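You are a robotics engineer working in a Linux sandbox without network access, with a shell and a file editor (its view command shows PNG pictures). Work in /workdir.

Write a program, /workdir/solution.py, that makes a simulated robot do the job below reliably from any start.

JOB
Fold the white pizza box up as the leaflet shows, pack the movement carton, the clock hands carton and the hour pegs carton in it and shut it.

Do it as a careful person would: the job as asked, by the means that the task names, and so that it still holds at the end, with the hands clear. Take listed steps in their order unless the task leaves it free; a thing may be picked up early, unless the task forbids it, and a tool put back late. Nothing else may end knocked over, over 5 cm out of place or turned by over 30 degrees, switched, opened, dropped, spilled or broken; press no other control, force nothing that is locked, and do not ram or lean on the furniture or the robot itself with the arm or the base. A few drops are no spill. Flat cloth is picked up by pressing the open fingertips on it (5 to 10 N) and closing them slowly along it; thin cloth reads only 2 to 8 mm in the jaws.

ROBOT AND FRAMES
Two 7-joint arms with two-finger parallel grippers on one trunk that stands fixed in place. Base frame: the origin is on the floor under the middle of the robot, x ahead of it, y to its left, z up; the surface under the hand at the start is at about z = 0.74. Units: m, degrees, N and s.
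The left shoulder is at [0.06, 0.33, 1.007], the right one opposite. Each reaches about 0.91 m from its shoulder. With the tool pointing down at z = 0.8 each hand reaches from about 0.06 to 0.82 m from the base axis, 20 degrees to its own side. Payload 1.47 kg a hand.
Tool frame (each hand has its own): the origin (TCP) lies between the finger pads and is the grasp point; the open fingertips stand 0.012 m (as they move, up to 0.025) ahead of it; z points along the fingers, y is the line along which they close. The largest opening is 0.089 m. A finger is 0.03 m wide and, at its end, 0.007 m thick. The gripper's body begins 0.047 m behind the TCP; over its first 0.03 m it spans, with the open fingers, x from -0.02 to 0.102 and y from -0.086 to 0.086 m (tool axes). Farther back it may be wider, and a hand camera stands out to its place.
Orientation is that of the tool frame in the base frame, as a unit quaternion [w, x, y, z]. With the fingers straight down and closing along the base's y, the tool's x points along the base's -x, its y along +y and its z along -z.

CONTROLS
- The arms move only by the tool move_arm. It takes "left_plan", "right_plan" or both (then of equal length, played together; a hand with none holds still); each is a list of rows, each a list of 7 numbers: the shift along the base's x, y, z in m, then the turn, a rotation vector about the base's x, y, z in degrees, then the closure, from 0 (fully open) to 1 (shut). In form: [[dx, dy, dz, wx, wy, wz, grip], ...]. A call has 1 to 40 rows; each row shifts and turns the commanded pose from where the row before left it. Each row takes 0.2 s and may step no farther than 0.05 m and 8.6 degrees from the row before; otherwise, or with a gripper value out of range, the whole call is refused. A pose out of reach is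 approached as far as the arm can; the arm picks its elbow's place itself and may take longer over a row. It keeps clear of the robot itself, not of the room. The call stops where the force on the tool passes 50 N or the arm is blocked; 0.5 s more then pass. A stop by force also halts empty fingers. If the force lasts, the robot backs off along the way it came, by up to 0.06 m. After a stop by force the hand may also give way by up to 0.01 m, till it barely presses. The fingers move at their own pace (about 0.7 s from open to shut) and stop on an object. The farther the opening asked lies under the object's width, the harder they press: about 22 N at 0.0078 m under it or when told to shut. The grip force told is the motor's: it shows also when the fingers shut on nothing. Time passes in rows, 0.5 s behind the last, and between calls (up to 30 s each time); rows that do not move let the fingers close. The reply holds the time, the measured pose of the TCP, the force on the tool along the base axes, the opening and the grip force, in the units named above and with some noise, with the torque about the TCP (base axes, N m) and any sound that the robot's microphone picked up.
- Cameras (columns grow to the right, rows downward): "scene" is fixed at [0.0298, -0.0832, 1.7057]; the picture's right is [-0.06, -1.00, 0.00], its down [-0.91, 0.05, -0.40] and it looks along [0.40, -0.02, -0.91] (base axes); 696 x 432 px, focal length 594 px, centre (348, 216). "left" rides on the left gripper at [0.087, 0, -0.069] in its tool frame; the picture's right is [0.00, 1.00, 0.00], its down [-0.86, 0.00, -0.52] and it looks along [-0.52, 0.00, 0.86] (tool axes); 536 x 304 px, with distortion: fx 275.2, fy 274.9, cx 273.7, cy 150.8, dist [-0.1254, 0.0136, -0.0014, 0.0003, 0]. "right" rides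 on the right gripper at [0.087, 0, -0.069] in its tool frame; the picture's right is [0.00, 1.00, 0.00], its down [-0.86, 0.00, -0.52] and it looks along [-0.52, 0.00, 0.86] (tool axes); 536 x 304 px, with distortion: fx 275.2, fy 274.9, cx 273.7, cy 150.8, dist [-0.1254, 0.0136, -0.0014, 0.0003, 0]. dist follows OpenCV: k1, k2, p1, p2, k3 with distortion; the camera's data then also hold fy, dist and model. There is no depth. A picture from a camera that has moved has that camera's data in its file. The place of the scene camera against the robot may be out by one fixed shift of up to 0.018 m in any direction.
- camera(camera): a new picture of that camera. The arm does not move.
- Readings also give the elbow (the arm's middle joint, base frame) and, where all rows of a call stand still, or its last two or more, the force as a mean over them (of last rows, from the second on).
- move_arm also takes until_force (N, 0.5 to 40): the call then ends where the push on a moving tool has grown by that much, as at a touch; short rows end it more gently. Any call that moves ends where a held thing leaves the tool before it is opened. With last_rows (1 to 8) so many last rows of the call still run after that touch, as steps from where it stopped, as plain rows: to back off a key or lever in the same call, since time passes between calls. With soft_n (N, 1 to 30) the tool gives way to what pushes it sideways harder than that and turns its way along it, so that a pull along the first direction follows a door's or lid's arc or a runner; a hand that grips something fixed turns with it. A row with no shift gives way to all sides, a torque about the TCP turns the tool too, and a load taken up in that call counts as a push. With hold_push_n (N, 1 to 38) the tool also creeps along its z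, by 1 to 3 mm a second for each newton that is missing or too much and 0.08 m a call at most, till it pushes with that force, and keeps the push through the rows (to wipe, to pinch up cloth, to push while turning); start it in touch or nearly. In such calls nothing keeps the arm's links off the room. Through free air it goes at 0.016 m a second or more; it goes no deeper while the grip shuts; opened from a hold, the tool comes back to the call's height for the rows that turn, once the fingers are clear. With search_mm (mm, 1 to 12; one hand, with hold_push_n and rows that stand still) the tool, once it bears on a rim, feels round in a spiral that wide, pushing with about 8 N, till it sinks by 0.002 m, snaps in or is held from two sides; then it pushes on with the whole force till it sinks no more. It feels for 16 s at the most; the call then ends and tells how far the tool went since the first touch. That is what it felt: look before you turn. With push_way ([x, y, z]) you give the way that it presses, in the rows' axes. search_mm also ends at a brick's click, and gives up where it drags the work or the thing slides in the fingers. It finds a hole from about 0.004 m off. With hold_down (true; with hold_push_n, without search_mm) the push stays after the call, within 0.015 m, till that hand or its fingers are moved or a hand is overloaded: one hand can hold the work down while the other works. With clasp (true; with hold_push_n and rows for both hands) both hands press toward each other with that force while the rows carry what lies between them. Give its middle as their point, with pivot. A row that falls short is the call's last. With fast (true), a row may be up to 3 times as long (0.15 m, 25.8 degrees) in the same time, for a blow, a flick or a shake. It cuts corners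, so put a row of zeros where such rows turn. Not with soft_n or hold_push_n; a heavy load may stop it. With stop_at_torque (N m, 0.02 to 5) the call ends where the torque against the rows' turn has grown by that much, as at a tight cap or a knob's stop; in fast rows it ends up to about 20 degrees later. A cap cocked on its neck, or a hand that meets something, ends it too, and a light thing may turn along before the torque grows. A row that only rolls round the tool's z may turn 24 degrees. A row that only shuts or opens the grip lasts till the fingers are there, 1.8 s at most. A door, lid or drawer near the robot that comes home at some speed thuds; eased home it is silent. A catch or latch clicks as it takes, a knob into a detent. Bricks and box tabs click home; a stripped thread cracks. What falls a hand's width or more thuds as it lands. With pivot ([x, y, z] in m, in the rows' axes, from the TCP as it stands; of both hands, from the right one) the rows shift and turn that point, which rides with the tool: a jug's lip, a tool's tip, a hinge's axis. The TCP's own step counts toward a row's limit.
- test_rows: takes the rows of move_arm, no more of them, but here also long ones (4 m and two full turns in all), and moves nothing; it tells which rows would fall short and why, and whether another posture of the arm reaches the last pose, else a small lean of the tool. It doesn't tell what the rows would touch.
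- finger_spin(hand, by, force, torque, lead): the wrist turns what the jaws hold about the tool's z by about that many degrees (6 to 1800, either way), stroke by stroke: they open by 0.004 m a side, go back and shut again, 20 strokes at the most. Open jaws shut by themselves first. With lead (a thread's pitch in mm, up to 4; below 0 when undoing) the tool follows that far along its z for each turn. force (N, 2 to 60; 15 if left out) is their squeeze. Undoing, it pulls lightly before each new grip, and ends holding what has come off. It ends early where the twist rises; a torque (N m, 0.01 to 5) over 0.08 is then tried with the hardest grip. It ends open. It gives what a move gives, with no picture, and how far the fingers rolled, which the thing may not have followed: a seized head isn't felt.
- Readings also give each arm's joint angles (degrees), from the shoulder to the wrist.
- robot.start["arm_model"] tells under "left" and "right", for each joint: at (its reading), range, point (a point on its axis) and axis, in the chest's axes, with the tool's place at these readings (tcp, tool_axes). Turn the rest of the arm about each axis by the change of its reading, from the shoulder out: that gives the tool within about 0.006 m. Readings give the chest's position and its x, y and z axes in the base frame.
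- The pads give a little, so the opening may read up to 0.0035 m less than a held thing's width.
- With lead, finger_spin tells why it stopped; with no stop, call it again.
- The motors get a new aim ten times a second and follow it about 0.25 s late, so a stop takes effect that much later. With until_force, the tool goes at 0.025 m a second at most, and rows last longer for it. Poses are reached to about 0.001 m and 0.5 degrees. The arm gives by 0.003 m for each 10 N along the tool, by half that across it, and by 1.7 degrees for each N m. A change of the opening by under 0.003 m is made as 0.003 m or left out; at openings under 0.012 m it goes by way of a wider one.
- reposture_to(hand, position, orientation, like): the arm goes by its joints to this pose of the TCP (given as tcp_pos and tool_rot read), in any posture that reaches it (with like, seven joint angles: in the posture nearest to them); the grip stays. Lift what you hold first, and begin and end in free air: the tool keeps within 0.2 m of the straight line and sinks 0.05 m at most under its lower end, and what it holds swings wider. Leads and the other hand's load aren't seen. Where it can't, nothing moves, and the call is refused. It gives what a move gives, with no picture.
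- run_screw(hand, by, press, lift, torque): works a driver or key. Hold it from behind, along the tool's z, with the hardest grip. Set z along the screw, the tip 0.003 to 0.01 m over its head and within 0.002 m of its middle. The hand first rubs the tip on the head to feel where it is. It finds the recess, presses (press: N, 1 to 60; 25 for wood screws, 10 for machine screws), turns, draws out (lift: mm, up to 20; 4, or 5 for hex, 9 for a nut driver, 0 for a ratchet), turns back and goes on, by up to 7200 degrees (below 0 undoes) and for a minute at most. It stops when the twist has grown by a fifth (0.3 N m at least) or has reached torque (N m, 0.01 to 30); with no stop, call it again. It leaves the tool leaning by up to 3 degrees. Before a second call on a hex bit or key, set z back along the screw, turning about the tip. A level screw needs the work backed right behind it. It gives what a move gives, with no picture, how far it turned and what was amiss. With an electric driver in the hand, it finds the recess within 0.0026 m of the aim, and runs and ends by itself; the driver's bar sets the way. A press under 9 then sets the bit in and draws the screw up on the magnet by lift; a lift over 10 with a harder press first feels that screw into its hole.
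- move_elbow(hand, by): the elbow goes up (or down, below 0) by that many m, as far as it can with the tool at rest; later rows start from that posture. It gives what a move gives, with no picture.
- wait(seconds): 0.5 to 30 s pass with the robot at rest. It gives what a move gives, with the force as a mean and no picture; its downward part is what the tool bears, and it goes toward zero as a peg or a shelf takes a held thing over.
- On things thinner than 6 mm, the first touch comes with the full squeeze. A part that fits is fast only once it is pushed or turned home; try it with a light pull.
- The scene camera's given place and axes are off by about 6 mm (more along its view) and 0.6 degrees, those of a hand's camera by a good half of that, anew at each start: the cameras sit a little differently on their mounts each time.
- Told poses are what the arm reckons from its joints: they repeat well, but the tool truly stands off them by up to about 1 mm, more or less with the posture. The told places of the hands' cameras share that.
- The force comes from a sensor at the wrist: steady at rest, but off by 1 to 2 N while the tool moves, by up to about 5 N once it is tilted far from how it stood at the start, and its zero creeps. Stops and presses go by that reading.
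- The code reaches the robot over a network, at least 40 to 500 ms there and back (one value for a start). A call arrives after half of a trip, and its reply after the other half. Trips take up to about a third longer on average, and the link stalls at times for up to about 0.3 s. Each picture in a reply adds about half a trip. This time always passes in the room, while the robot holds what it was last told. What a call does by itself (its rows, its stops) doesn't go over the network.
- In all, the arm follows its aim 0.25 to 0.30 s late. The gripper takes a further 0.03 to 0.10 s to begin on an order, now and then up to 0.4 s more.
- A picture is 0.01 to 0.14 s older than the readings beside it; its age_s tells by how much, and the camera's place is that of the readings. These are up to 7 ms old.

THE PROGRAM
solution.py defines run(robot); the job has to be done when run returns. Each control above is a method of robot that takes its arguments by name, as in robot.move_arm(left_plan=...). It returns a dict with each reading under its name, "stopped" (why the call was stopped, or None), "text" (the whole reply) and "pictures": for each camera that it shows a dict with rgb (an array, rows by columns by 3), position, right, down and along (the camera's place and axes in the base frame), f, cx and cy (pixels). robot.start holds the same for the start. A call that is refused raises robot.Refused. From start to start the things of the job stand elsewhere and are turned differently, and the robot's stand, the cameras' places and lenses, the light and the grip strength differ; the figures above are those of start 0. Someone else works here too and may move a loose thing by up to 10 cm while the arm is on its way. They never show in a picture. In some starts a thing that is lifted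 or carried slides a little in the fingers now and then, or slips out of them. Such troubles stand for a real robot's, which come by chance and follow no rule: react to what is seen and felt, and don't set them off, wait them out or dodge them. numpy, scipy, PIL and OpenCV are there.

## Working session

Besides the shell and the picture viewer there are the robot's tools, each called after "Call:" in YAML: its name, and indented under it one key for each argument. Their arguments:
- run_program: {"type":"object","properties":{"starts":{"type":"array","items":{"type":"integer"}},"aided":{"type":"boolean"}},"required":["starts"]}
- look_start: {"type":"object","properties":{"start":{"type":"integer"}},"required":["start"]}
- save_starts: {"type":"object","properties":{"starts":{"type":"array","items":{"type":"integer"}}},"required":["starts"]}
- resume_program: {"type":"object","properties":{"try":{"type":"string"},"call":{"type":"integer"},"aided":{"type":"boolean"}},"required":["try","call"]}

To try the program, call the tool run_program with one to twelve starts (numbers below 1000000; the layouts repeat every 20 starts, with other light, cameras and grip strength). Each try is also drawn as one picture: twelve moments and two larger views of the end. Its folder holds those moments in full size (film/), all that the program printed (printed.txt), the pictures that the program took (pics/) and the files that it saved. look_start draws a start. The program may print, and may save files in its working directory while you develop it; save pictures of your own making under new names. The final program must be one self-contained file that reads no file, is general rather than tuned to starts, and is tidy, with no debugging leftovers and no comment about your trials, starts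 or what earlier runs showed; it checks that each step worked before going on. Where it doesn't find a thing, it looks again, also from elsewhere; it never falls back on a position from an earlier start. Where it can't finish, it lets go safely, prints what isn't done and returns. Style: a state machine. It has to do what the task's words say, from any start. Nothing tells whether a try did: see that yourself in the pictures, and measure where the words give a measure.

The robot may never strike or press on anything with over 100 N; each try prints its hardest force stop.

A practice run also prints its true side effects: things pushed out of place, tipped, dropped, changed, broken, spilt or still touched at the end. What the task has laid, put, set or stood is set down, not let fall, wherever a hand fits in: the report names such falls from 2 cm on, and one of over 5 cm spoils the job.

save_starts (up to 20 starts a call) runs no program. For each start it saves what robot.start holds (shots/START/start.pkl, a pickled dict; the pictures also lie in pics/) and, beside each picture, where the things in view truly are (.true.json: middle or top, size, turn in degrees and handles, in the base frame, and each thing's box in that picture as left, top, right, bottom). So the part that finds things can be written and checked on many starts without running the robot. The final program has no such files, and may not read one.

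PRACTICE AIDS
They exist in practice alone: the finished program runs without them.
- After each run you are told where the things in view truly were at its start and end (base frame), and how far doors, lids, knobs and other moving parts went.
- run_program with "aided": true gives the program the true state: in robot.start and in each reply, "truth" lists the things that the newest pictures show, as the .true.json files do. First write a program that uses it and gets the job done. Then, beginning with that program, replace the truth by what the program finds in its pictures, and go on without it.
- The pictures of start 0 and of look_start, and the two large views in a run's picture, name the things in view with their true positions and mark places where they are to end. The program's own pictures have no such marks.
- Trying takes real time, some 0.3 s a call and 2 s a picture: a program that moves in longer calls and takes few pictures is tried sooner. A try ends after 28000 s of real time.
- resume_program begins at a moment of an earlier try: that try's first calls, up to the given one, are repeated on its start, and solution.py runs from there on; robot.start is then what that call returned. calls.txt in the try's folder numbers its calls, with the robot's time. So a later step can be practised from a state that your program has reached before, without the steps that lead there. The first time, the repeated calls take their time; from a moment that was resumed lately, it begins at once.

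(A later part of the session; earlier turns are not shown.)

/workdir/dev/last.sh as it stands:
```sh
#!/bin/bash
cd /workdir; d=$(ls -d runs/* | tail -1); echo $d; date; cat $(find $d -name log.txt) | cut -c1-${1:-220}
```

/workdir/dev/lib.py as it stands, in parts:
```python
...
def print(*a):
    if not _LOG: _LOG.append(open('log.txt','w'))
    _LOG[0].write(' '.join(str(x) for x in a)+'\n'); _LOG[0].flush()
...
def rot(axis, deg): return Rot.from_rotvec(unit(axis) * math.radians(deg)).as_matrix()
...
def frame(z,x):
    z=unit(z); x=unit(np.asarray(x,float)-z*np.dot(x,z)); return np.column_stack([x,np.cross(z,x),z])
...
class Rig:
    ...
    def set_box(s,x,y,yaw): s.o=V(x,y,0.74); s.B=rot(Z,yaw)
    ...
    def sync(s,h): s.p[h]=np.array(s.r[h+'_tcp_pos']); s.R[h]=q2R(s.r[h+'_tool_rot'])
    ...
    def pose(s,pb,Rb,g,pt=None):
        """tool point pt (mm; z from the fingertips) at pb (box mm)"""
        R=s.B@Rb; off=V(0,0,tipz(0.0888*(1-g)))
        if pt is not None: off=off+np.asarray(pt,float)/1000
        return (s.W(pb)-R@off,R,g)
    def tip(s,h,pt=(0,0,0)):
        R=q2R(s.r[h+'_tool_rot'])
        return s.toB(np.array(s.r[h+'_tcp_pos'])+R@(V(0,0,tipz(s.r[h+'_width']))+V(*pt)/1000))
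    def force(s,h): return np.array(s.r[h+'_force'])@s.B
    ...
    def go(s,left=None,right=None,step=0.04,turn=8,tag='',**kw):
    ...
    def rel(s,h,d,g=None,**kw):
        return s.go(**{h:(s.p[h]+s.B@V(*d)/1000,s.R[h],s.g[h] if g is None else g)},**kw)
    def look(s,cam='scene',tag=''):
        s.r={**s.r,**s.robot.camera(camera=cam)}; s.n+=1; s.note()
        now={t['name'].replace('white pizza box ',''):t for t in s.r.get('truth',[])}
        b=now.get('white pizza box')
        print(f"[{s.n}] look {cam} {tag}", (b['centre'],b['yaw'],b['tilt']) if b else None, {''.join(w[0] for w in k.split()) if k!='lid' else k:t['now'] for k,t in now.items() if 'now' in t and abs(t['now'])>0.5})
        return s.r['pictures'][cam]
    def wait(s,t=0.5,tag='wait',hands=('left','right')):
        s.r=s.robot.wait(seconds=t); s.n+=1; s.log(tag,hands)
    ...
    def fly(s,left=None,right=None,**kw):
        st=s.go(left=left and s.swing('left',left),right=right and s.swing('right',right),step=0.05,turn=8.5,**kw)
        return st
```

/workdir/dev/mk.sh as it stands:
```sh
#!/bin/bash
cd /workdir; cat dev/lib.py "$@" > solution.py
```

Call:
resume_program:
  try: "004_start0"
  call: 5
  aided: true

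```text
start 0: the program ran to its end; ended at 34 s after 28 calls; force stops 0; side effects: set box is still touched; picture: runs/006_start0/film.png
truly, at the start (base frame, m): white pizza box middle [0.423, -0.136, 0.741], turned -174.0 degrees; movement carton middle [0.559, 0.179, 0.763], turned 100.0 degrees; white pizza box inside top [0.423, -0.138, 0.743], turned -174.0 degrees; clock hands carton middle [0.475, 0.163, 0.76], turned 100.0 degrees; hour pegs carton middle [0.401, 0.15, 0.761], turned 100.0 degrees; box folding leaflet middle [0.672, -0.198, 0.873], turned -84.0 degrees; white pizza box left side middle [0.543, -0.123, 0.741], turned to 0.0 degrees (shut 90.0, open 0.0); white pizza box left back ear middle [0.556, -0.238, 0.741], turned to 0.0 degrees (shut 90.0, open 0.0); white pizza box back wall middle [0.436, -0.252, 0.741], turned to -0.0 degrees (shut 90.0, open 0.0); white pizza box left front ear middle [0.53, -0.006, 0.741], turned to -0.0 degrees (shut 90.0, open 0.0); order goods board middle [0.48, 0.164, 0.746], turned 100.0 degrees; white pizza box front wall middle [0.41, -0.021, 0.741], turned to -0.0 degrees (shut 90.0, open 0.0); white pizza box left lid wing middle [0.559, -0.353, 0.741], turned to 0.0 degrees (shut 90.0, open 0.0); white pizza box wall top middle [0.407, 0.007, 0.741], turned to -0.0 degrees (shut 90.0, open 0.0); white pizza box lid middle [0.449, -0.362, 0.741], turned to 0.0 degrees (shut 90.0, open 0.0); white pizza box right side middle [0.303, -0.15, 0.741], turned to 0.0 degrees (shut 90.0, open 0.0)
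truly, at the end (base frame, m): white pizza box middle [0.424, -0.137, 0.741], turned -173.0 degrees; movement carton middle [0.559, 0.179, 0.763], turned 100.0 degrees; white pizza box inside top [0.424, -0.139, 0.743], turned -173.0 degrees; clock hands carton middle [0.475, 0.163, 0.76], turned 100.0 degrees; hour pegs carton middle [0.401, 0.15, 0.761], turned 100.0 degrees; white pizza box front wall middle [0.411, -0.022, 0.742], turned to 0.0 degrees (shut 90.0, open 0.0); white pizza box right side middle [0.304, -0.151, 0.742], turned to 0.1 degrees (shut 90.0, open 0.0); white pizza box wall top middle [0.407, 0.006, 0.742], turned to -0.0 degrees (shut 90.0, open 0.0); white pizza box right back ear middle [0.318, -0.266, 0.742], turned to 0.0 degrees (shut 90.0, open 0.0); white pizza box inner wall middle [0.404, 0.033, 0.742], turned to -0.0 degrees (shut 90.0, open 0.0); white pizza box left front ear middle [0.531, -0.006, 0.742], turned to 0.0 degrees (shut 90.0, open 0.0); white pizza box left side middle [0.545, -0.123, 0.742], turned to 0.0 degrees (shut 90.0, open 0.0); white pizza box right front ear middle [0.29, -0.034, 0.742], turned to 0.0 degrees (shut 90.0, open 0.0); white pizza box back wall middle [0.438, -0.253, 0.741], turned to 0.0 degrees (shut 90.0, open 0.0); white pizza box left back ear middle [0.558, -0.238, 0.742], turned to 0.0 degrees (shut 90.0, open 0.0); white pizza box right lid wing middle [0.341, -0.379, 0.742], turned to 0.0 degrees (shut 90.0, open 0.0)
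truly, parts that move: white pizza box left side turns from 90 (shut) to 0 (open) degrees: 0 at the start, 0 to 0 on the way, 0 at the end; white pizza box left back ear turns from 90 (shut) to 0 (open) degrees: 0 at the start, 0 to 0 on the way, 0 at the end; white pizza box back wall turns from 90 (shut) to 0 (open) degrees: -0 at the start, -0 to -0 on the way, 0 at the end; white pizza box left front ear turns from 90 (shut) to 0 (open) degrees: -0 at the start, -0 to -0 on the way, 0 at the end; white pizza box front wall turns from 90 (shut) to 0 (open) degrees: -0 at the start, -0 to -0 on the way, 0 at the end; white pizza box left lid wing turns from 90 (shut) to 0 (open) degrees: 0 at the start, 0 to 0 on the way, 0 at the end; white pizza box wall top turns from 90 (shut) to 0 (open) degrees: -0 at the start, -0 to -0 on the way, -0 at the end; white pizza box lid turns from 90 (shut) to 0 (open) degrees: 0 at the start, 0 to 0 on the way, -0 at the end
```

```bash
cd /workdir; dev/last.sh
```

```text
runs/006_start0
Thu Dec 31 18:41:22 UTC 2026
--- pad
[1] 15.1  | r tip[-129.9  -30.2   36. ] err[ 0.  -0.1  0.4] rot0.3 F[-0.2  0.4 -0.1] w54.0
[2] 16.2  | r tip[-126.2  -30.1   11.5] err[-0.2 -0.  -0.1] rot0.3 F[-0.3  0.5  0.4] w54.0
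0.054
[3] 18.1 touch table | r tip[-125.8  -29.8    6.7] err[0. 0. 0.] rot0.0 F[-0.8  0.3  1.7] w54.0 STOP touch
   pt [-151.9  -29.9    1.2]
[4] 20.0 touch edge | r tip[-117.4  -30.     6.8] err[0. 0. 0.] rot0.0 F[-1.2  0.1  0.9] w54.0 STOP touch
   pt [-143.5  -30.1    1.3]
[5] 21.0 arc0 | r tip[-116.7  -30.5    6.9] err[-1.6 -0.5 -0.3] rot0.3 F[-5.2  1.   3.8] w55.2
   pt [-142.8  -30.4    1.5]
[6] look scene  ([0.424, -0.137, 0.741], -173.0, 0) {}
[7] 22.1 arc3 | r tip[-115.   -29.9    9.3] err[-0.2  0.1 -0. ] rot0.3 F[-0.3  0.1 -0.1] w53.5
   pt [-141.1  -29.8    3.7]
[8] look scene  ([0.424, -0.137, 0.741], -173.0, 0) {}
[9] 23.1 arc6 | r tip[-114.8  -30.1   11.9] err[-0.1 -0.2  0.1] rot0.3 F[-0.7  0.4 -0.2] w54.0
   pt [-140.8  -30.1    6.3]
[10] look scene  ([0.424, -0.137, 0.741], -173.0, 0) {}
[11] 24.2 arc10 | r tip[-114.2  -30.6   14.4] err[ 0.  -0.6 -0.7] rot0.4 F[-0.3  0.2 -0.1] w54.0
   pt [-140.3  -30.5    8.8]
[12] look scene  ([0.424, -0.137, 0.741], -173.0, 0) {}
[13] 25.4 arc15 | r tip[-113.7  -30.6   19. ] err[-0.4 -0.6 -0. ] rot0.4 F[-0.2  0.1  0.3] w54.0
   pt [-139.7  -30.4   13.4]
[14] look scene  ([0.424, -0.137, 0.741], -173.0, 0) {}
[15] 26.5 arc20 | r tip[-112.1  -30.7   22.9] err[ 0.  -0.8 -0. ] rot0.3 F[-0.5  0.5  0.1] w54.0
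   pt [-138.2  -30.7   17.3]
[16] look scene  ([0.424, -0.137, 0.741], -173.0, 0) {}
[17] 27.7 arc25 | r tip[-110.7  -30.7   26.6] err[-0.1 -0.7 -0.1] rot0.3 F[-0.4  0.8 -0.2] w54.0
   pt [-136.7  -30.6   21. ]
[18] look scene  ([0.424, -0.137, 0.741], -173.0, 0) {}
[19] 28.9 arc30 | r tip[-108.8  -30.8   30.1] err[-0.1 -0.8 -0.2] rot0.4 F[-0.3  0.2 -0.1] w54.0
   pt [-134.8  -30.7   24.5]
[20] look scene  ([0.424, -0.137, 0.741], -173.0, 0) {}
[21] 30.2 arc40 | r tip[-104.9  -30.3   36.9] err[-0.9 -0.4 -0. ] rot0.3 F[-0.7  0.5 -0.2] w54.0
   pt [-131.   -30.3   31.3]
[22] look scene  ([0.424, -0.137, 0.741], -173.0, 0) {}
[23] 31.5 arc50 | r tip[-98.6 -30.   42. ] err[-0.3 -0.1 -0.7] rot0.3 F[-0.3  0.   0.2] w54.0
   pt [-124.6  -30.    36.4]
[24] look scene  ([0.424, -0.137, 0.741], -173.0, 0) {}
[25] 32.9 arc60 | r tip[-92.4 -30.8  47. ] err[-0.8 -0.8 -0.2] rot0.4 F[-0.3  0.3 -0.1] w53.5
   pt [-118.4  -30.7   41.4]
[26] look scene  ([0.424, -0.137, 0.741], -173.0, 0) {}
[27] 33.9  | r tip[-122.3  -31.3   47. ] err[-0.7 -1.4 -0.3] rot0.4 F[-0.4  0.4 -0.4] w54.0
[28] look scene  ([0.424, -0.137, 0.741], -173.0, 0) {}
```

```bash
cd /workdir; cat > dev/e1.py <<'EOF'
def run(robot):
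    g=Rig(robot); g.set_box(0.423,-0.137,6.3)
    g.g['right']=1
    def trial(name,R,gr,pt,v=0,F=8,top=20):
        print('---',name)
        g.fly(right=g.pose((-156,v,40),R,gr,pt))
        g.go(right=g.pose((-152,v,6),R,gr,pt))
        g.rel('right',(0,0,-15),until_force=2,step=0.002,tag='touch table')
        print('   pt',g.tip('right',pt))
        g.rel('right',(12,0,-0.3),until_force=3,step=0.002,tag='touch edge')
        t=g.tip('right',pt); print('   pt',t)
        def P(a):
            c,s_=math.cos(math.radians(a)),math.sin(math.radians(a))
            return g.pose((t[0]+49-(49-F*0.35)*c,v,t[2]-0.3+(49-F*0.35)*s_),R,gr,pt)
        g.go(right=P(0),tag='press'); print('   pt',g.tip('right',pt))
        g.go(right=[P(a) for a in np.linspace(0,top,5)[1:]],tag='arc'); print('   pt',g.tip('right',pt))
        g.look()
        g.wait(2,hands=['right']); g.look()
        g.rel('right',(-20,0,0)); g.look()
    R=frame(-Z,X)
    trial('narrow',R,1,(15,0,0),v=-30)
    trial('narrow lean',rot(Y,5)@R,1,(15,0,0),v=-30)
    trial('back',frame(-Z,-Y),1,(0,6,0) if (frame(-Z,-Y)[:,1]@X>0) else (0,-6,0),v=0)
EOF
dev/mk.sh dev/e1.py
```

```text
(no output)
```

Call:
resume_program:
  try: "004_start0"
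  call: 5
  aided: true

```text
start 0: the program ran to its end; ended at 51 s after 33 calls; force stops 0; side effects: set box is still touched; picture: runs/007_start0/film.png
truly, at the start (base frame, m): white pizza box middle [0.423, -0.136, 0.741], turned -174.0 degrees; movement carton middle [0.559, 0.179, 0.763], turned 100.0 degrees; white pizza box inside top [0.423, -0.138, 0.743], turned -174.0 degrees; clock hands carton middle [0.475, 0.163, 0.76], turned 100.0 degrees; hour pegs carton middle [0.401, 0.15, 0.761], turned 100.0 degrees; box folding leaflet middle [0.672, -0.198, 0.873], turned -84.0 degrees; white pizza box left side middle [0.543, -0.123, 0.741], turned to 0.0 degrees (shut 90.0, open 0.0); white pizza box left back ear middle [0.556, -0.238, 0.741], turned to 0.0 degrees (shut 90.0, open 0.0); white pizza box back wall middle [0.436, -0.252, 0.741], turned to -0.0 degrees (shut 90.0, open 0.0); white pizza box left front ear middle [0.53, -0.006, 0.741], turned to -0.0 degrees (shut 90.0, open 0.0); order goods board middle [0.48, 0.164, 0.746], turned 100.0 degrees; white pizza box front wall middle [0.41, -0.021, 0.741], turned to -0.0 degrees (shut 90.0, open 0.0); white pizza box left lid wing middle [0.559, -0.353, 0.741], turned to 0.0 degrees (shut 90.0, open 0.0); white pizza box wall top middle [0.407, 0.007, 0.741], turned to -0.0 degrees (shut 90.0, open 0.0); white pizza box lid middle [0.449, -0.362, 0.741], turned to 0.0 degrees (shut 90.0, open 0.0); white pizza box right side middle [0.303, -0.15, 0.741], turned to 0.0 degrees (shut 90.0, open 0.0)
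truly, at the end (base frame, m): white pizza box middle [0.424, -0.137, 0.741], turned -173.0 degrees; movement carton middle [0.559, 0.179, 0.763], turned 100.0 degrees; white pizza box inside top [0.424, -0.139, 0.743], turned -173.0 degrees; clock hands carton middle [0.475, 0.163, 0.76], turned 100.0 degrees; hour pegs carton middle [0.401, 0.15, 0.761], turned 100.0 degrees; white pizza box right side middle [0.304, -0.151, 0.742], turned to 1.2 degrees (shut 90.0, open 0.0); white pizza box front wall middle [0.411, -0.022, 0.742], turned to 0.0 degrees (shut 90.0, open 0.0); white pizza box wall top middle [0.407, 0.006, 0.742], turned to -0.0 degrees (shut 90.0, open 0.0); white pizza box inner wall middle [0.404, 0.033, 0.742], turned to -0.0 degrees (shut 90.0, open 0.0); white pizza box left front ear middle [0.531, -0.006, 0.742], turned to 0.0 degrees (shut 90.0, open 0.0); white pizza box left side middle [0.545, -0.123, 0.742], turned to 0.0 degrees (shut 90.0, open 0.0); white pizza box right front ear middle [0.29, -0.034, 0.742], turned to 0.0 degrees (shut 90.0, open 0.0); white pizza box right back ear middle [0.318, -0.266, 0.742], turned to 0.0 degrees (shut 90.0, open 0.0); white pizza box back wall middle [0.438, -0.252, 0.741], turned to 0.0 degrees (shut 90.0, open 0.0); white pizza box left back ear middle [0.558, -0.238, 0.742], turned to 0.0 degrees (shut 90.0, open 0.0); white pizza box right lid wing middle [0.341, -0.379, 0.742], turned to 0.0 degrees (shut 90.0, open 0.0)
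truly, parts that move: white pizza box left side turns from 90 (shut) to 0 (open) degrees: 0 at the start, 0 to 0 on the way, 0 at the end; white pizza box left back ear turns from 90 (shut) to 0 (open) degrees: 0 at the start, 0 to 0 on the way, 0 at the end; white pizza box back wall turns from 90 (shut) to 0 (open) degrees: -0 at the start, -0 to -0 on the way, 0 at the end; white pizza box left front ear turns from 90 (shut) to 0 (open) degrees: -0 at the start, -0 to -0 on the way, 0 at the end; white pizza box front wall turns from 90 (shut) to 0 (open) degrees: -0 at the start, -0 to -0 on the way, 0 at the end; white pizza box left lid wing turns from 90 (shut) to 0 (open) degrees: 0 at the start, 0 to 0 on the way, 0 at the end; white pizza box wall top turns from 90 (shut) to 0 (open) degrees: -0 at the start, -0 to -0 on the way, -0 at the end; white pizza box lid turns from 90 (shut) to 0 (open) degrees: 0 at the start, 0 to 0 on the way, 0 at the end
```

```bash
cd /workdir; dev/last.sh
```

```text
runs/007_start0
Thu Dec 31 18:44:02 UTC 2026
--- narrow
[1] 16.5  | r tip[-171.4  -30.6   40.5] err[-0.5 -0.7  0.5] rot0.5 F[0.  0.4 0. ] w0.0
[2] 17.4  | r tip[-166.7  -29.6    6.4] err[0.3 0.3 0.4] rot0.2 F[0.2 0.3 0.2] w0.0
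[3] 19.0 touch table | r tip[-166.9  -29.6    0.3] err[0. 0. 0.] rot0.0 F[0.1 0.2 0.1] w0.0 STOP touch
   pt [-151.9  -29.6    0.3]
[4] 20.9 touch edge | r tip[-159.7  -29.4    0.1] err[0. 0. 0.] rot0.0 F[ 0.   0.2 -0.1] w0.0 STOP touch
   pt [-144.7  -29.4    0.2]
[5] 21.7 press | r tip[-159.1  -30.6    0. ] err[-2.1 -0.6  0.2] rot0.3 F[-5.3  1.   2.4] w0.0
   pt [-144.1  -30.6   -0. ]
[6] 23.2 arc | r tip[-154.4  -30.8   15.7] err[-0.3 -0.8  0.1] rot0.2 F[-0.3  0.3 -0.1] w0.0
   pt [-139.4  -30.8   15.8]
[7] look scene  ([0.424, -0.137, 0.741], -173.0, 0) {'rs': 1.1}
[8] 25.9 wait | r tip[-154.5  -30.8   15.6] err[-0.4 -0.8 -0. ] rot0.2 F[-0.2  0.3 -0.4] w0.0
[9] look scene  ([0.424, -0.137, 0.741], -173.0, 0) {'rs': 1.1}
[10] 26.8  | r tip[-174.4  -30.6   15.1] err[-0.3 -0.6 -0.5] rot0.2 F[-0.7  0.4 -0.6] w0.0
[11] look scene  ([0.424, -0.137, 0.741], -173.0, 0) {'rs': 1.1}
--- narrow lean
[12] 27.8  | r tip[-170.7  -31.    41.6] err[ 0.2 -0.9  0.3] rot0.3 F[-0.   0.5 -0.3] w0.0
[13] 28.7  | r tip[-167.2  -30.5    6.8] err[-0.3 -0.4 -0.5] rot0.3 F[ 0.2 -0.1  0.6] w0.0
[14] 30.2 touch table | r tip[-167.3  -30.2    1.4] err[0. 0. 0.] rot0.0 F[0.5 0.5 0.2] w0.0 STOP touch
   pt [-152.4  -30.2    0.1]
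[15] 31.9 touch edge | r tip[-160.6  -30.8    1.7] err[0. 0. 0.] rot0.0 F[-0.1  0.1  0.1] w0.0 STOP touch
   pt [-145.6  -30.8    0.4]
[16] 32.8 press | r tip[-159.2  -30.1    1.4] err[-1.4 -0.1  0. ] rot0.2 F[-2.1  0.7  0.9] w0.0
   pt [-144.3  -30.     0.1]
[17] 34.2 arc | r tip[-155.6  -30.2   17.2] err[-0.7 -0.2  0. ] rot0.2 F[ 0.   0.3 -0.1] w0.0
   pt [-140.7  -30.1   15.9]
[18] look scene  ([0.424, -0.137, 0.741], -173.0, 0) {'rs': 1.2}
[19] 36.9 wait | r tip[-155.9  -30.2   16.9] err[-0.9 -0.3 -0.3] rot0.2 F[ 0.   0.3 -0.1] w0.0
[20] look scene  ([0.424, -0.137, 0.741], -173.0, 0) {'rs': 1.2}
[21] 37.9  | r tip[-175.5  -30.2   16.4] err[-0.5 -0.3 -0.8] rot0.2 F[0.1 0.4 0.2] w0.0
[22] look scene  ([0.424, -0.137, 0.741], -173.0, 0) {'rs': 1.2}
--- back
[23] 41.0  | r tip[-162.     0.5   39.8] err[-0.1  0.5 -0.2] rot0.3 F[ 0.   0.1 -0.2] w0.0
[24] 41.8  | r tip[-159.1    0.6    5.7] err[-1.1  0.7 -0.3] rot0.2 F[-0.3  0.2 -0.3] w0.0
[25] 43.5 touch table | r tip[-158.3    0.6   -0.1] err[0. 0. 0.] rot0.0 F[-0.1  0.1 -0.2] w0.0 STOP touch
   pt [-152.3    0.6   -0. ]
[26] 45.0 touch edge | r tip[-155.2    0.4    0.3] err[0. 0. 0.] rot0.0 F[0.3 0.5 0. ] w0.0 STOP touch
   pt [-149.2    0.4    0.4]
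[27] 45.8 press | r tip[-152.4   -0.2    0.2] err[-0.1 -0.2  0.2] rot0.3 F[-0.1  0.3 -0.1] w0.0
   pt [-146.4   -0.1    0.2]
[28] 47.2 arc | r tip[-149.5    0.5   15.4] err[ 0.   0.5 -0.4] rot0.4 F[ 0.   0.2 -0.4] w0.0
   pt [-143.5    0.5   15.5]
[29] look scene  ([0.424, -0.137, 0.741], -173.0, 0) {'rs': 1.2}
[30] 49.9 wait | r tip[-149.6    0.5   15.3] err[-0.1  0.5 -0.5] rot0.4 F[ 0.   0.4 -0.3] w0.0
[31] look scene  ([0.424, -0.137, 0.741], -173.0, 0) {'rs': 1.2}
[32] 50.9  | r tip[-169.     0.2   15.4] err[ 0.6  0.2 -0.4] rot0.4 F[ 0.   0.  -0.3] w0.0
[33] look scene  ([0.424, -0.137, 0.741], -173.0, 0) {'rs': 1.2}
```

```bash
cd /workdir; cat > dev/e1.py <<'EOF'
def run(robot):
    g=Rig(robot); g.set_box(0.423,-0.137,6.3)
    g.g['right']=1
    g.rel('left',(0,0,0),hold_push_n=28,hold_down=True,push_way=[0,0,-1],tag='hold')
    def trial(name,R,gr,pt,v=0,F=8,top=20):
        print('---',name)
        g.fly(right=g.pose((-156,v,40),R,gr,pt))
        g.go(right=g.pose((-150,v,6),R,gr,pt))
        g.rel('right',(0,0,-15),until_force=2,step=0.002,tag='touch table')
        print('   pt',g.tip('right',pt))
        g.rel('right',(12,0,0),until_force=5,step=0.002,tag='touch edge')
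        t=g.tip('right',pt); print('   pt',t)
        way=list(map(float,g.B@X))
        g.go(right=[(g.p['right'],g.R['right'],1)]*5,hold_push_n=F,push_way=way,tag='press'); print(g.r['text'].split('\n')[-6:])
        for i in range(9):
            g.rel('right',(0.1*i,0,2+0.3*i),hold_push_n=F,push_way=way,tag='up')
            g.look()
            if g.force('right')[0]>-1: break
        g.wait(2); g.look()
        g.rel('right',(-20,0,0)); g.look()
    R=frame(-Z,X)
    trial('narrow',R,1,(15,0,0),v=0,F=12)
EOF
dev/mk.sh dev/e1.py
```

```text
(no output)
```

Call:
resume_program:
  try: "004_start0"
  call: 5
  aided: true

```text
start 0: the program ran to its end; ended at 33 s after 22 calls; force stops 0; side effects: set box is still touched; picture: runs/008_start0/film.png
truly, at the start (base frame, m): white pizza box middle [0.423, -0.136, 0.741], turned -174.0 degrees; movement carton middle [0.559, 0.179, 0.763], turned 100.0 degrees; white pizza box inside top [0.423, -0.138, 0.743], turned -174.0 degrees; clock hands carton middle [0.475, 0.163, 0.76], turned 100.0 degrees; hour pegs carton middle [0.401, 0.15, 0.761], turned 100.0 degrees; box folding leaflet middle [0.672, -0.198, 0.873], turned -84.0 degrees; white pizza box left side middle [0.543, -0.123, 0.741], turned to 0.0 degrees (shut 90.0, open 0.0); white pizza box left back ear middle [0.556, -0.238, 0.741], turned to 0.0 degrees (shut 90.0, open 0.0); white pizza box back wall middle [0.436, -0.252, 0.741], turned to -0.0 degrees (shut 90.0, open 0.0); white pizza box left front ear middle [0.53, -0.006, 0.741], turned to -0.0 degrees (shut 90.0, open 0.0); order goods board middle [0.48, 0.164, 0.746], turned 100.0 degrees; white pizza box front wall middle [0.41, -0.021, 0.741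], turned to -0.0 degrees (shut 90.0, open 0.0); white pizza box left lid wing middle [0.559, -0.353, 0.741], turned to 0.0 degrees (shut 90.0, open 0.0); white pizza box wall top middle [0.407, 0.007, 0.741], turned to -0.0 degrees (shut 90.0, open 0.0); white pizza box lid middle [0.449, -0.362, 0.741], turned to 0.0 degrees (shut 90.0, open 0.0); white pizza box right side middle [0.303, -0.15, 0.741], turned to 0.0 degrees (shut 90.0, open 0.0)
truly, at the end (base frame, m): white pizza box middle [0.429, -0.137, 0.741], turned -173.0 degrees; movement carton middle [0.559, 0.179, 0.763], turned 100.0 degrees; white pizza box inside top [0.429, -0.139, 0.743], turned -173.0 degrees; clock hands carton middle [0.475, 0.163, 0.76], turned 100.0 degrees; hour pegs carton middle [0.401, 0.15, 0.761], turned 100.0 degrees; white pizza box front wall middle [0.415, -0.022, 0.742], turned to 0.0 degrees (shut 90.0, open 0.0); white pizza box right side middle [0.308, -0.152, 0.742], turned to 0.0 degrees (shut 90.0, open 0.0); white pizza box wall top middle [0.411, 0.006, 0.742], turned to -0.0 degrees (shut 90.0, open 0.0); white pizza box inner wall middle [0.408, 0.033, 0.742], turned to -0.0 degrees (shut 90.0, open 0.0); white pizza box left side middle [0.549, -0.123, 0.742], turned to 0.5 degrees (shut 90.0, open 0.0); white pizza box left front ear middle [0.535, -0.006, 0.742], turned to 0.0 degrees (shut 90.0, open 0.0); white pizza box right front ear middle [0.294, -0.035, 0.742], turned to 0.0 degrees (shut 90.0, open 0.0); white pizza box right back ear middle [0.322, -0.267, 0.742], turned to 0.0 degrees (shut 90.0, open 0.0); white pizza box back wall middle [0.442, -0.253, 0.742], turned to 0.0 degrees (shut 90.0, open 0.0); white pizza box left back ear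 middle [0.563, -0.238, 0.742], turned to 0.0 degrees (shut 90.0, open 0.0); white pizza box right lid wing middle [0.346, -0.38, 0.742], turned to 0.0 degrees (shut 90.0, open 0.0)
truly, parts that move: white pizza box left side turns from 90 (shut) to 0 (open) degrees: 0 at the start, 0 to 0.5 on the way, 0.5 at the end; white pizza box left back ear turns from 90 (shut) to 0 (open) degrees: 0 at the start, 0 to 0 on the way, 0 at the end; white pizza box back wall turns from 90 (shut) to 0 (open) degrees: -0 at the start, -0 to -0 on the way, 0 at the end; white pizza box left front ear turns from 90 (shut) to 0 (open) degrees: -0 at the start, -0 to -0 on the way, 0 at the end; white pizza box front wall turns from 90 (shut) to 0 (open) degrees: -0 at the start, -0 to -0 on the way, 0 at the end; white pizza box left lid wing turns from 90 (shut) to 0 (open) degrees: 0 at the start, 0 to 0 on the way, 0 at the end; white pizza box wall top turns from 90 (shut) to 0 (open) degrees: -0 at the start, -0 to -0 on the way, -0 at the end; white pizza box lid turns from 90 (shut) to 0 (open) degrees: 0 at the start, 0 to 0 on the way, 0 at the end
```

```bash
cd /workdir; dev/last.sh 400
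```

```text
runs/008_start0
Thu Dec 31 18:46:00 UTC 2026
[1] 14.3 hold | l tip[21.3 54.9  9.1] err[0. 0. 0.] rot0.0 F[-4.8  7.5 23. ] w89.3
--- narrow
[2] 17.4  | r tip[-171.3    0.4   40. ] err[-0.4  0.4  0. ] rot0.2 F[-0.   0.5  0.1] w0.0
[3] 18.3  | r tip[-165.3    0.2    6.4] err[-0.3  0.2  0.4] rot0.1 F[ 0.4  0.1 -0.1] w0.0
[4] 20.0 touch table | r tip[-165.6    0.7    0.1] err[0. 0. 0.] rot0.0 F[-0.1  0.3  0.4] w0.0 STOP touch
   pt [-150.6    0.7    0.2]
[5] 21.6 touch edge | r tip[-160.2   -0.4    0.2] err[0. 0. 0.] rot0.0 F[-0.2  0.3  0. ] w0.0 STOP touch
   pt [-145.2   -0.4    0.3]
[6] 23.2 press | r tip[-158.7   -0.8    0.2] err[0. 0. 0.] rot0.0 F[-12.8  -1.8   7.9] w0.0
['right_grasp_force: 16.2', 'right_joint angles: [-0.2, -12.6, 47.0, 167.8, 24.2, 23.5, 17.2]', 'right_elbow: [0.0309, -0.292, 1.301]', "right joints allow a turn about the tool's z of: [130.0, -210.0]", 'chest position: [-0.0006, 0.0001, 1.0069]', 'chest axes: [[1.0, 0.0, 0.0008], [0.0, 1.0, -0.0001], [-0.0008, 0.0001, 1.0]]']
[7] 24.1 up | r tip[-158.5   -1.     0.3] err[0. 0. 0.] rot0.0 F[-8.2 -0.8 -0.7] w0.0
[8] look scene  ([0.425, -0.137, 0.741], -173.0, 0) {}
[9] 25.0 up | r tip[-157.6   -1.6    2.1] err[0. 0. 0.] rot0.0 F[-8.4 -0.6 -1. ] w0.0
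[10] look scene  ([0.426, -0.137, 0.741], -173.0, 0) {'rs': 2.2}
[11] 26.0 up | r tip[-156.4   -2.     3.9] err[0. 0. 0.] rot0.0 F[-9.3 -1.5 -1.4] w0.0
[12] look scene  ([0.427, -0.137, 0.741], -173.0, 0) {'rs': 4.2}
[13] 26.9 up | r tip[-155.1   -2.5    6.4] err[0. 0. 0.] rot0.0 F[-9.4 -1.1 -1.8] w0.0
[14] look scene  ([0.428, -0.137, 0.741], -173.0, 0) {'rs': 7.0}
[15] 27.9 up | r tip[-154.1   -2.5    9.5] err[0. 0. 0.] rot0.0 F[-9.4 -2.  -2. ] w0.0
[16] look scene  ([0.428, -0.137, 0.741], -173.0, 0) {'rs': 10.1}
[17] 28.8 up | r tip[-146.5    0.5   16.4] err[0. 0. 0.] rot0.0 F[-0.3  0.4 -0.2] w0.0
[18] look scene  ([0.429, -0.137, 0.741], -173.0, 0) {}
[19] 31.5 wait | l tip[24.8 52.4  8.2] err[ 3.3 -2.5 -1.2] rot0.9 F[-2.2  4.6 26.8] w89.9 | r tip[-146.1    0.4   16.5] err[ 0.4 -0.1  0.1] rot0.1 F[-0.3  0.3 -0.1] w0.0
[20] look scene  ([0.429, -0.137, 0.741], -173.0, 0) {}
[21] 32.5  | r tip[-166.4    0.1   16.8] err[ 0.  -0.4  0.4] rot0.2 F[-0.3  0.3  0.1] w0.0
[22] look scene  ([0.429, -0.137, 0.741], -173.0, 0) {}
```

```bash
cd /workdir; cat > dev/e1.py <<'EOF'
def run(robot):
    g=Rig(robot); g.set_box(0.423,-0.137,6.3)
    g.g['right']=1
    g.rel('left',(0,0,20))
    RL=rot(X,-20)@frame(-Z,X)
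    RL=rot(X,-20)@frame(-Z,Y)
    g.fly(left=g.pose((35,20,20),RL,0))
    g.rel('left',(0,0,-20),until_force=3,step=0.004,tag='touch')
    g.rel('left',(0,0,-7),step=0.004,tag='press')
    R=frame(-Z,X); pt=(15,0,0); v=-20; gr=1
    g.fly(right=g.pose((-156,v,40),R,gr,pt))
    def bite(top,F):
        g.go(right=g.pose((-152,v,3),R,gr,pt))
        g.rel('right',(0,0,-15),until_force=2,step=0.002,tag='touch table')
        g.rel('right',(12,0,0),until_force=5,step=0.002,tag='touch edge')
        t=g.tip('right',pt); print('   pt',t)
        def P(a):
            c,s_=math.cos(math.radians(a)),math.sin(math.radians(a))
            return g.pose((t[0]+49-(49-F)*c,v,t[2]-0.2+49*s_),R,gr,pt)
        g.go(right=P(0),tag='press'); print('   pt',g.tip('right',pt))
        g.go(right=[P(a) for a in np.linspace(0,top,3)[1:]],tag='arc'); print('   pt',g.tip('right',pt))
        g.look()
        g.rel('right',(-12-F,0,-1)); g.look()
    bite(9,4)
    bite(14,4)
    bite(25,4)
    bite(30,4)
    g.wait(5); g.look()
EOF
dev/mk.sh dev/e1.py
```

```text
(no output)
```

Call:
resume_program:
  try: "004_start0"
  call: 5
  aided: true

```text
start 0: the program ran to its end; ended at 54 s after 39 calls; force stops 0; side effects: set box is still touched; picture: runs/009_start0/film.png
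truly, at the start (base frame, m): white pizza box middle [0.423, -0.136, 0.741], turned -174.0 degrees; movement carton middle [0.559, 0.179, 0.763], turned 100.0 degrees; white pizza box inside top [0.423, -0.138, 0.743], turned -174.0 degrees; clock hands carton middle [0.475, 0.163, 0.76], turned 100.0 degrees; hour pegs carton middle [0.401, 0.15, 0.761], turned 100.0 degrees; box folding leaflet middle [0.672, -0.198, 0.873], turned -84.0 degrees; white pizza box left side middle [0.543, -0.123, 0.741], turned to 0.0 degrees (shut 90.0, open 0.0); white pizza box left back ear middle [0.556, -0.238, 0.741], turned to 0.0 degrees (shut 90.0, open 0.0); white pizza box back wall middle [0.436, -0.252, 0.741], turned to -0.0 degrees (shut 90.0, open 0.0); white pizza box left front ear middle [0.53, -0.006, 0.741], turned to -0.0 degrees (shut 90.0, open 0.0); order goods board middle [0.48, 0.164, 0.746], turned 100.0 degrees; white pizza box front wall middle [0.41, -0.021, 0.741], turned to -0.0 degrees (shut 90.0, open 0.0); white pizza box left lid wing middle [0.559, -0.353, 0.741], turned to 0.0 degrees (shut 90.0, open 0.0); white pizza box wall top middle [0.407, 0.007, 0.741], turned to -0.0 degrees (shut 90.0, open 0.0); white pizza box lid middle [0.449, -0.362, 0.741], turned to 0.0 degrees (shut 90.0, open 0.0); white pizza box right side middle [0.303, -0.15, 0.741], turned to 0.0 degrees (shut 90.0, open 0.0)
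truly, at the end (base frame, m): white pizza box middle [0.431, -0.135, 0.742], turned -174.0 degrees; movement carton middle [0.559, 0.179, 0.763], turned 100.0 degrees; white pizza box inside top [0.431, -0.137, 0.743], turned -174.0 degrees; clock hands carton middle [0.475, 0.163, 0.76], turned 100.0 degrees; hour pegs carton middle [0.401, 0.15, 0.761], turned 100.0 degrees; white pizza box right side middle [0.31, -0.148, 0.742], turned to -0.0 degrees (shut 90.0, open 0.0); white pizza box left side middle [0.551, -0.122, 0.742], turned to 0.1 degrees (shut 90.0, open 0.0); white pizza box front wall middle [0.419, -0.019, 0.742], turned to 0.0 degrees (shut 90.0, open 0.0); white pizza box right back ear middle [0.323, -0.263, 0.742], turned to 0.0 degrees (shut 90.0, open 0.0); white pizza box wall top middle [0.416, 0.008, 0.742], turned to -0.0 degrees (shut 90.0, open 0.0); white pizza box left front ear middle [0.539, -0.005, 0.742], turned to 0.0 degrees (shut 90.0, open 0.0); white pizza box back wall middle [0.443, -0.251, 0.742], turned to -0.0 degrees (shut 90.0, open 0.0); white pizza box inner wall middle [0.413, 0.035, 0.742], turned to -0.0 degrees (shut 90.0, open 0.0); white pizza box right front ear middle [0.298, -0.031, 0.742], turned to 0.0 degrees (shut 90.0, open 0.0); white pizza box left back ear middle [0.564, -0.237, 0.742], turned to 0.0 degrees (shut 90.0, open 0.0); white pizza box right lid wing middle [0.345, -0.376, 0.742], turned to 0.0 degrees (shut 90.0, open 0.0)
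truly, parts that move: white pizza box left side turns from 90 (shut) to 0 (open) degrees: 0 at the start, 0 to 0.1 on the way, 0.1 at the end; white pizza box left back ear turns from 90 (shut) to 0 (open) degrees: 0 at the start, 0 to 0 on the way, 0 at the end; white pizza box back wall turns from 90 (shut) to 0 (open) degrees: -0 at the start, -0 to -0 on the way, -0 at the end; white pizza box left front ear turns from 90 (shut) to 0 (open) degrees: -0 at the start, -0 to -0 on the way, 0 at the end; white pizza box front wall turns from 90 (shut) to 0 (open) degrees: -0 at the start, -0 to -0 on the way, 0 at the end; white pizza box left lid wing turns from 90 (shut) to 0 (open) degrees: 0 at the start, 0 to 0 on the way, 0 at the end; white pizza box wall top turns from 90 (shut) to 0 (open) degrees: -0 at the start, -0 to -0 on the way, -0 at the end; white pizza box lid turns from 90 (shut) to 0 (open) degrees: 0 at the start, 0 to 0 on the way, 0 at the end
```

```bash
cd /workdir; dev/last.sh 400
```

```text
runs/009_start0
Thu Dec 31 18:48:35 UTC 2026
[1] 14.3  | l tip[19.9 56.  19.5] err[-0.9  1.1 -9.6] rot0.3 F[ 0.2  0.1 -0.6] w88.8
[2] 15.2  | l tip[35.2 21.1 12. ] err[ 0.3  1.  -8. ] rot0.5 F[ 0.2 -0.1 -0.4] w88.8
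[3] 16.3 touch | l tip[34.5 20.7  8.5] err[0. 0. 0.] rot0.0 F[-0.2 -0.1  0.3] w88.8 STOP touch
[4] 17.3 press | l tip[35.4 20.3  7.8] err[ 1.  -0.5  6.1] rot0.1 F[-1.5  2.9  8.7] w89.3
[5] 20.4  | r tip[-170.9  -20.4   40.5] err[ 0.  -0.5  0.5] rot0.3 F[-0.2  0.1 -0.3] w0.0
[6] 21.2  | r tip[-167.2  -20.2    3.3] err[-0.2 -0.3  0.3] rot0.1 F[0.1 0.2 0.1] w0.0
[7] 22.6 touch table | r tip[-166.8  -19.9   -0.1] err[0. 0. 0.] rot0.0 F[ 0.4 -0.3  0.9] w0.0 STOP touch
[8] 24.5 touch edge | r tip[-158.3  -21.     0.1] err[0. 0. 0.] rot0.0 F[-0.2  0.2 -0.1] w0.0 STOP touch
   pt [-143.3  -21.     0.2]
[9] 25.4 press | r tip[-154.3  -19.7    0.2] err[0.  0.4 0.3] rot0.4 F[-1.5  0.2  0. ] w0.0
   pt [-139.3  -19.7    0.2]
[10] 26.4 arc | r tip[-154.   -19.6    7.5] err[-0.3  0.6 -0.1] rot0.4 F[ 0.   0.4 -0.4] w0.0
   pt [-139.   -19.6    7.6]
[11] look scene  ([0.429, -0.136, 0.742], -174.0, 0) {}
[12] 27.4  | r tip[-169.6  -19.6    6.2] err[ 0.1  0.5 -0.4] rot0.4 F[-0.6  0.1 -0.2] w0.0
[13] look scene  ([0.429, -0.136, 0.742], -174.0, 0) {}
[14] 28.3  | r tip[-167.2  -19.2    2.6] err[-0.2  0.9 -0.4] rot0.3 F[-0.1  0.3  0.1] w0.0
[15] 29.6 touch table | r tip[-166.9  -19.     0. ] err[0. 0. 0.] rot0.0 F[0.5 0.1 1.1] w0.0 STOP touch
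[16] 31.2 touch edge | r tip[-160.3  -19.8    0. ] err[0. 0. 0.] rot0.0 F[-0.6 -0.  -0.3] w0.0 STOP touch
   pt [-145.3  -19.8    0. ]
[17] 32.1 press | r tip[-156.5  -20.3    0.1] err[-0.3 -0.4  0.3] rot0.3 F[-0.1  0.   0.4] w0.0
   pt [-141.5  -20.3    0.2]
[18] 33.1 arc | r tip[-154.7  -20.    12.2] err[ 0.1 -0.1  0.6] rot0.3 F[0.  0.3 0. ] w0.0
   pt [-139.7  -20.    12.3]
[19] look scene  ([0.429, -0.136, 0.742], -174.0, 0) {}
[20] 34.1  | r tip[-171.2  -20.8   10.9] err[-0.3 -0.8  0.3] rot0.3 F[-0.   0.5  0. ] w0.0
[21] look scene  ([0.429, -0.136, 0.742], -174.0, 0) {}
[22] 35.0  | r tip[-167.   -20.1    3. ] err[-0.  -0.2  0. ] rot0.3 F[0.  0.2 0. ] w0.0
[23] 36.3 touch table | r tip[-166.7  -19.9    0.1] err[0. 0. 0.] rot0.0 F[ 0.2 -0.1  1.5] w0.0 STOP touch
[24] 38.4 touch edge | r tip[-156.   -19.9   -0.1] err[0. 0. 0.] rot0.0 F[-0.4  0.3  0. ] w0.0 STOP touch
   pt [-141.   -19.9   -0. ]
[25] 39.3 press | r tip[-152.4  -19.8   -0.1] err[-0.3  0.2  0.2] rot0.4 F[-0.7 -0.1  0.2] w0.0
   pt [-137.4  -19.8   -0.1]
[26] 40.3 arc | r tip[-148.   -20.1   20.1] err[-0.1 -0.1 -0.3] rot0.2 F[-0.1  0.3 -0.2] w0.0
   pt [-133.   -20.1   20.1]
[27] look scene  ([0.431, -0.135, 0.742], -174.0, 0) {}
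[28] 41.3  | r tip[-164.   -20.9   19.9] err[-0.2 -0.8  0.5] rot0.2 F[-0.3  0.2 -0.3] w0.0
[29] look scene  ([0.431, -0.135, 0.742], -174.0, 0) {}
[30] 42.2  | r tip[-167.5  -20.6    3. ] err[-0.4 -0.6  0. ] rot0.3 F[-0.3  0.3  0.1] w0.0
[31] 43.6 touch table | r tip[-167.7  -20.6    0.2] err[0. 0. 0.] rot0.0 F[0.1 0.4 0.3] w0.0 STOP touch
[32] 45.1 touch edge | r tip[-161.8  -21.     0.2] err[0. 0. 0.] rot0.0 F[ 0.   0.4 -0.1] w0.0 STOP touch
   pt [-146.8  -21.     0.2]
[33] 46.0 press | r tip[-158.3  -19.3    0.2] err[-0.4  0.7  0.3] rot0.2 F[-0.2  0.4 -0.2] w0.0
   pt [-143.3  -19.3    0.2]
[34] 47.0 arc | r tip[-152.6  -19.5   24.5] err[-0.7  0.5  0.1] rot0.2 F[-0.1  0.6 -0.3] w0.0
   pt [-137.6  -19.5   24.5]
[35] look scene  ([0.431, -0.135, 0.742], -174.0, 0) {}
[36] 48.0  | r tip[-167.5  -19.3   23.3] err[ 0.3  0.7 -0.1] rot0.1 F[-0.2  0.1  0.2] w0.0
[37] look scene  ([0.431, -0.135, 0.742], -174.0, 0) {}
[38] 53.6 wait | l tip[36.3 20.2  8.4] err[ 1.9 -0.5  6.9] rot0.0 F[ 0.   0.2 -0.4] w88.8 | r tip[-167.9  -19.4   23.2] err[-0.1  0.6 -0.2] rot0.2 F[-0.1  0.2  0.1] w0.0
[39] look scene  ([0.431, -0.135, 0.742], -174.0, 0) {}
```

```bash
cd /workdir; python3 - <<'EOF'
s=open('dev/e1.py').read()
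s=s.replace("g.rel('left',(0,0,20))","g.rel('left',(0,0,30)); g.sync('left')")
s=s.replace("g.rel('left',(0,0,-7),step=0.004,tag='press')","g.go(left=[(g.p['left'],g.R['left'],0)]*4,hold_push_n=30,hold_down=True,push_way=[0,0,-1],tag='hold')")
s=s.replace("g.rel('right',(12,0,0),until_force=5,step=0.002,tag='touch edge')","g.rel('right',(0,0,0.3)); g.rel('right',(16,0,0),until_force=4,step=0.002,tag='touch edge')")
s=s.replace("bite(9,4)","bite(9,5)").replace("bite(14,4)","bite(14,5)").replace("bite(25,4)","bite(25,5)").replace("bite(30,4)","bite(30,5)")
open('dev/e1.py','w').write(s)
EOF
dev/mk.sh dev/e1.py
```

```text
(no output)
```

Call:
resume_program:
  try: "004_start0"
  call: 5
  aided: true

```text
start 0: the program ran to its end; ended at 57 s after 43 calls; force stops 0; side effects: set box is still touched; picture: runs/010_start0/film.png
truly, at the start (base frame, m): white pizza box middle [0.423, -0.136, 0.741], turned -174.0 degrees; movement carton middle [0.559, 0.179, 0.763], turned 100.0 degrees; white pizza box inside top [0.423, -0.138, 0.743], turned -174.0 degrees; clock hands carton middle [0.475, 0.163, 0.76], turned 100.0 degrees; hour pegs carton middle [0.401, 0.15, 0.761], turned 100.0 degrees; box folding leaflet middle [0.672, -0.198, 0.873], turned -84.0 degrees; white pizza box left side middle [0.543, -0.123, 0.741], turned to 0.0 degrees (shut 90.0, open 0.0); white pizza box left back ear middle [0.556, -0.238, 0.741], turned to 0.0 degrees (shut 90.0, open 0.0); white pizza box back wall middle [0.436, -0.252, 0.741], turned to -0.0 degrees (shut 90.0, open 0.0); white pizza box left front ear middle [0.53, -0.006, 0.741], turned to -0.0 degrees (shut 90.0, open 0.0); order goods board middle [0.48, 0.164, 0.746],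 turned 100.0 degrees; white pizza box front wall middle [0.41, -0.021, 0.741], turned to -0.0 degrees (shut 90.0, open 0.0); white pizza box left lid wing middle [0.559, -0.353, 0.741], turned to 0.0 degrees (shut 90.0, open 0.0); white pizza box wall top middle [0.407, 0.007, 0.741], turned to -0.0 degrees (shut 90.0, open 0.0); white pizza box lid middle [0.449, -0.362, 0.741], turned to 0.0 degrees (shut 90.0, open 0.0); white pizza box right side middle [0.303, -0.15, 0.741], turned to 0.0 degrees (shut 90.0, open 0.0)
truly, at the end (base frame, m): white pizza box middle [0.425, -0.138, 0.741], turned -174.0 degrees; movement carton middle [0.559, 0.179, 0.763], turned 100.0 degrees; white pizza box inside top [0.426, -0.14, 0.743], turned -174.0 degrees; clock hands carton middle [0.475, 0.163, 0.76], turned 100.0 degrees; hour pegs carton middle [0.401, 0.15, 0.761], turned 100.0 degrees; white pizza box right side middle [0.305, -0.152, 0.742], turned to 0.1 degrees (shut 90.0, open 0.0); white pizza box left side middle [0.546, -0.125, 0.742], turned to 0.3 degrees (shut 90.0, open 0.0); white pizza box front wall middle [0.412, -0.023, 0.742], turned to 0.0 degrees (shut 90.0, open 0.0); white pizza box right back ear middle [0.318, -0.267, 0.742], turned to 0.0 degrees (shut 90.0, open 0.0); white pizza box wall top middle [0.409, 0.005, 0.742], turned to -0.0 degrees (shut 90.0, open 0.0); white pizza box left front ear middle [0.532, -0.008, 0.742], turned to 0.0 degrees (shut 90.0, open 0.0); white pizza box back wall middle [0.439, -0.254, 0.741], turned to 0.0 degrees (shut 90.0, open 0.0); white pizza box right front ear middle [0.292, -0.035, 0.742], turned to 0.0 degrees (shut 90.0, open 0.0); white pizza box inner wall middle [0.406, 0.032, 0.742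], turned to -0.0 degrees (shut 90.0, open 0.0); white pizza box left back ear middle [0.559, -0.24, 0.742], turned to 0.0 degrees (shut 90.0, open 0.0); white pizza box right lid wing middle [0.341, -0.38, 0.742], turned to 0.0 degrees (shut 90.0, open 0.0)
truly, parts that move: white pizza box left side turns from 90 (shut) to 0 (open) degrees: 0 at the start, 0 to 0.3 on the way, 0.3 at the end; white pizza box left back ear turns from 90 (shut) to 0 (open) degrees: 0 at the start, 0 to 0 on the way, 0 at the end; white pizza box back wall turns from 90 (shut) to 0 (open) degrees: -0 at the start, -0 to -0 on the way, 0 at the end; white pizza box left front ear turns from 90 (shut) to 0 (open) degrees: -0 at the start, -0 to -0 on the way, 0 at the end; white pizza box front wall turns from 90 (shut) to 0 (open) degrees: -0 at the start, -0 to -0 on the way, 0 at the end; white pizza box left lid wing turns from 90 (shut) to 0 (open) degrees: 0 at the start, 0 to 0 on the way, 0 at the end; white pizza box wall top turns from 90 (shut) to 0 (open) degrees: -0 at the start, -0 to -0 on the way, -0 at the end; white pizza box lid turns from 90 (shut) to 0 (open) degrees: 0 at the start, 0 to 0 on the way, 0 at the end
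```

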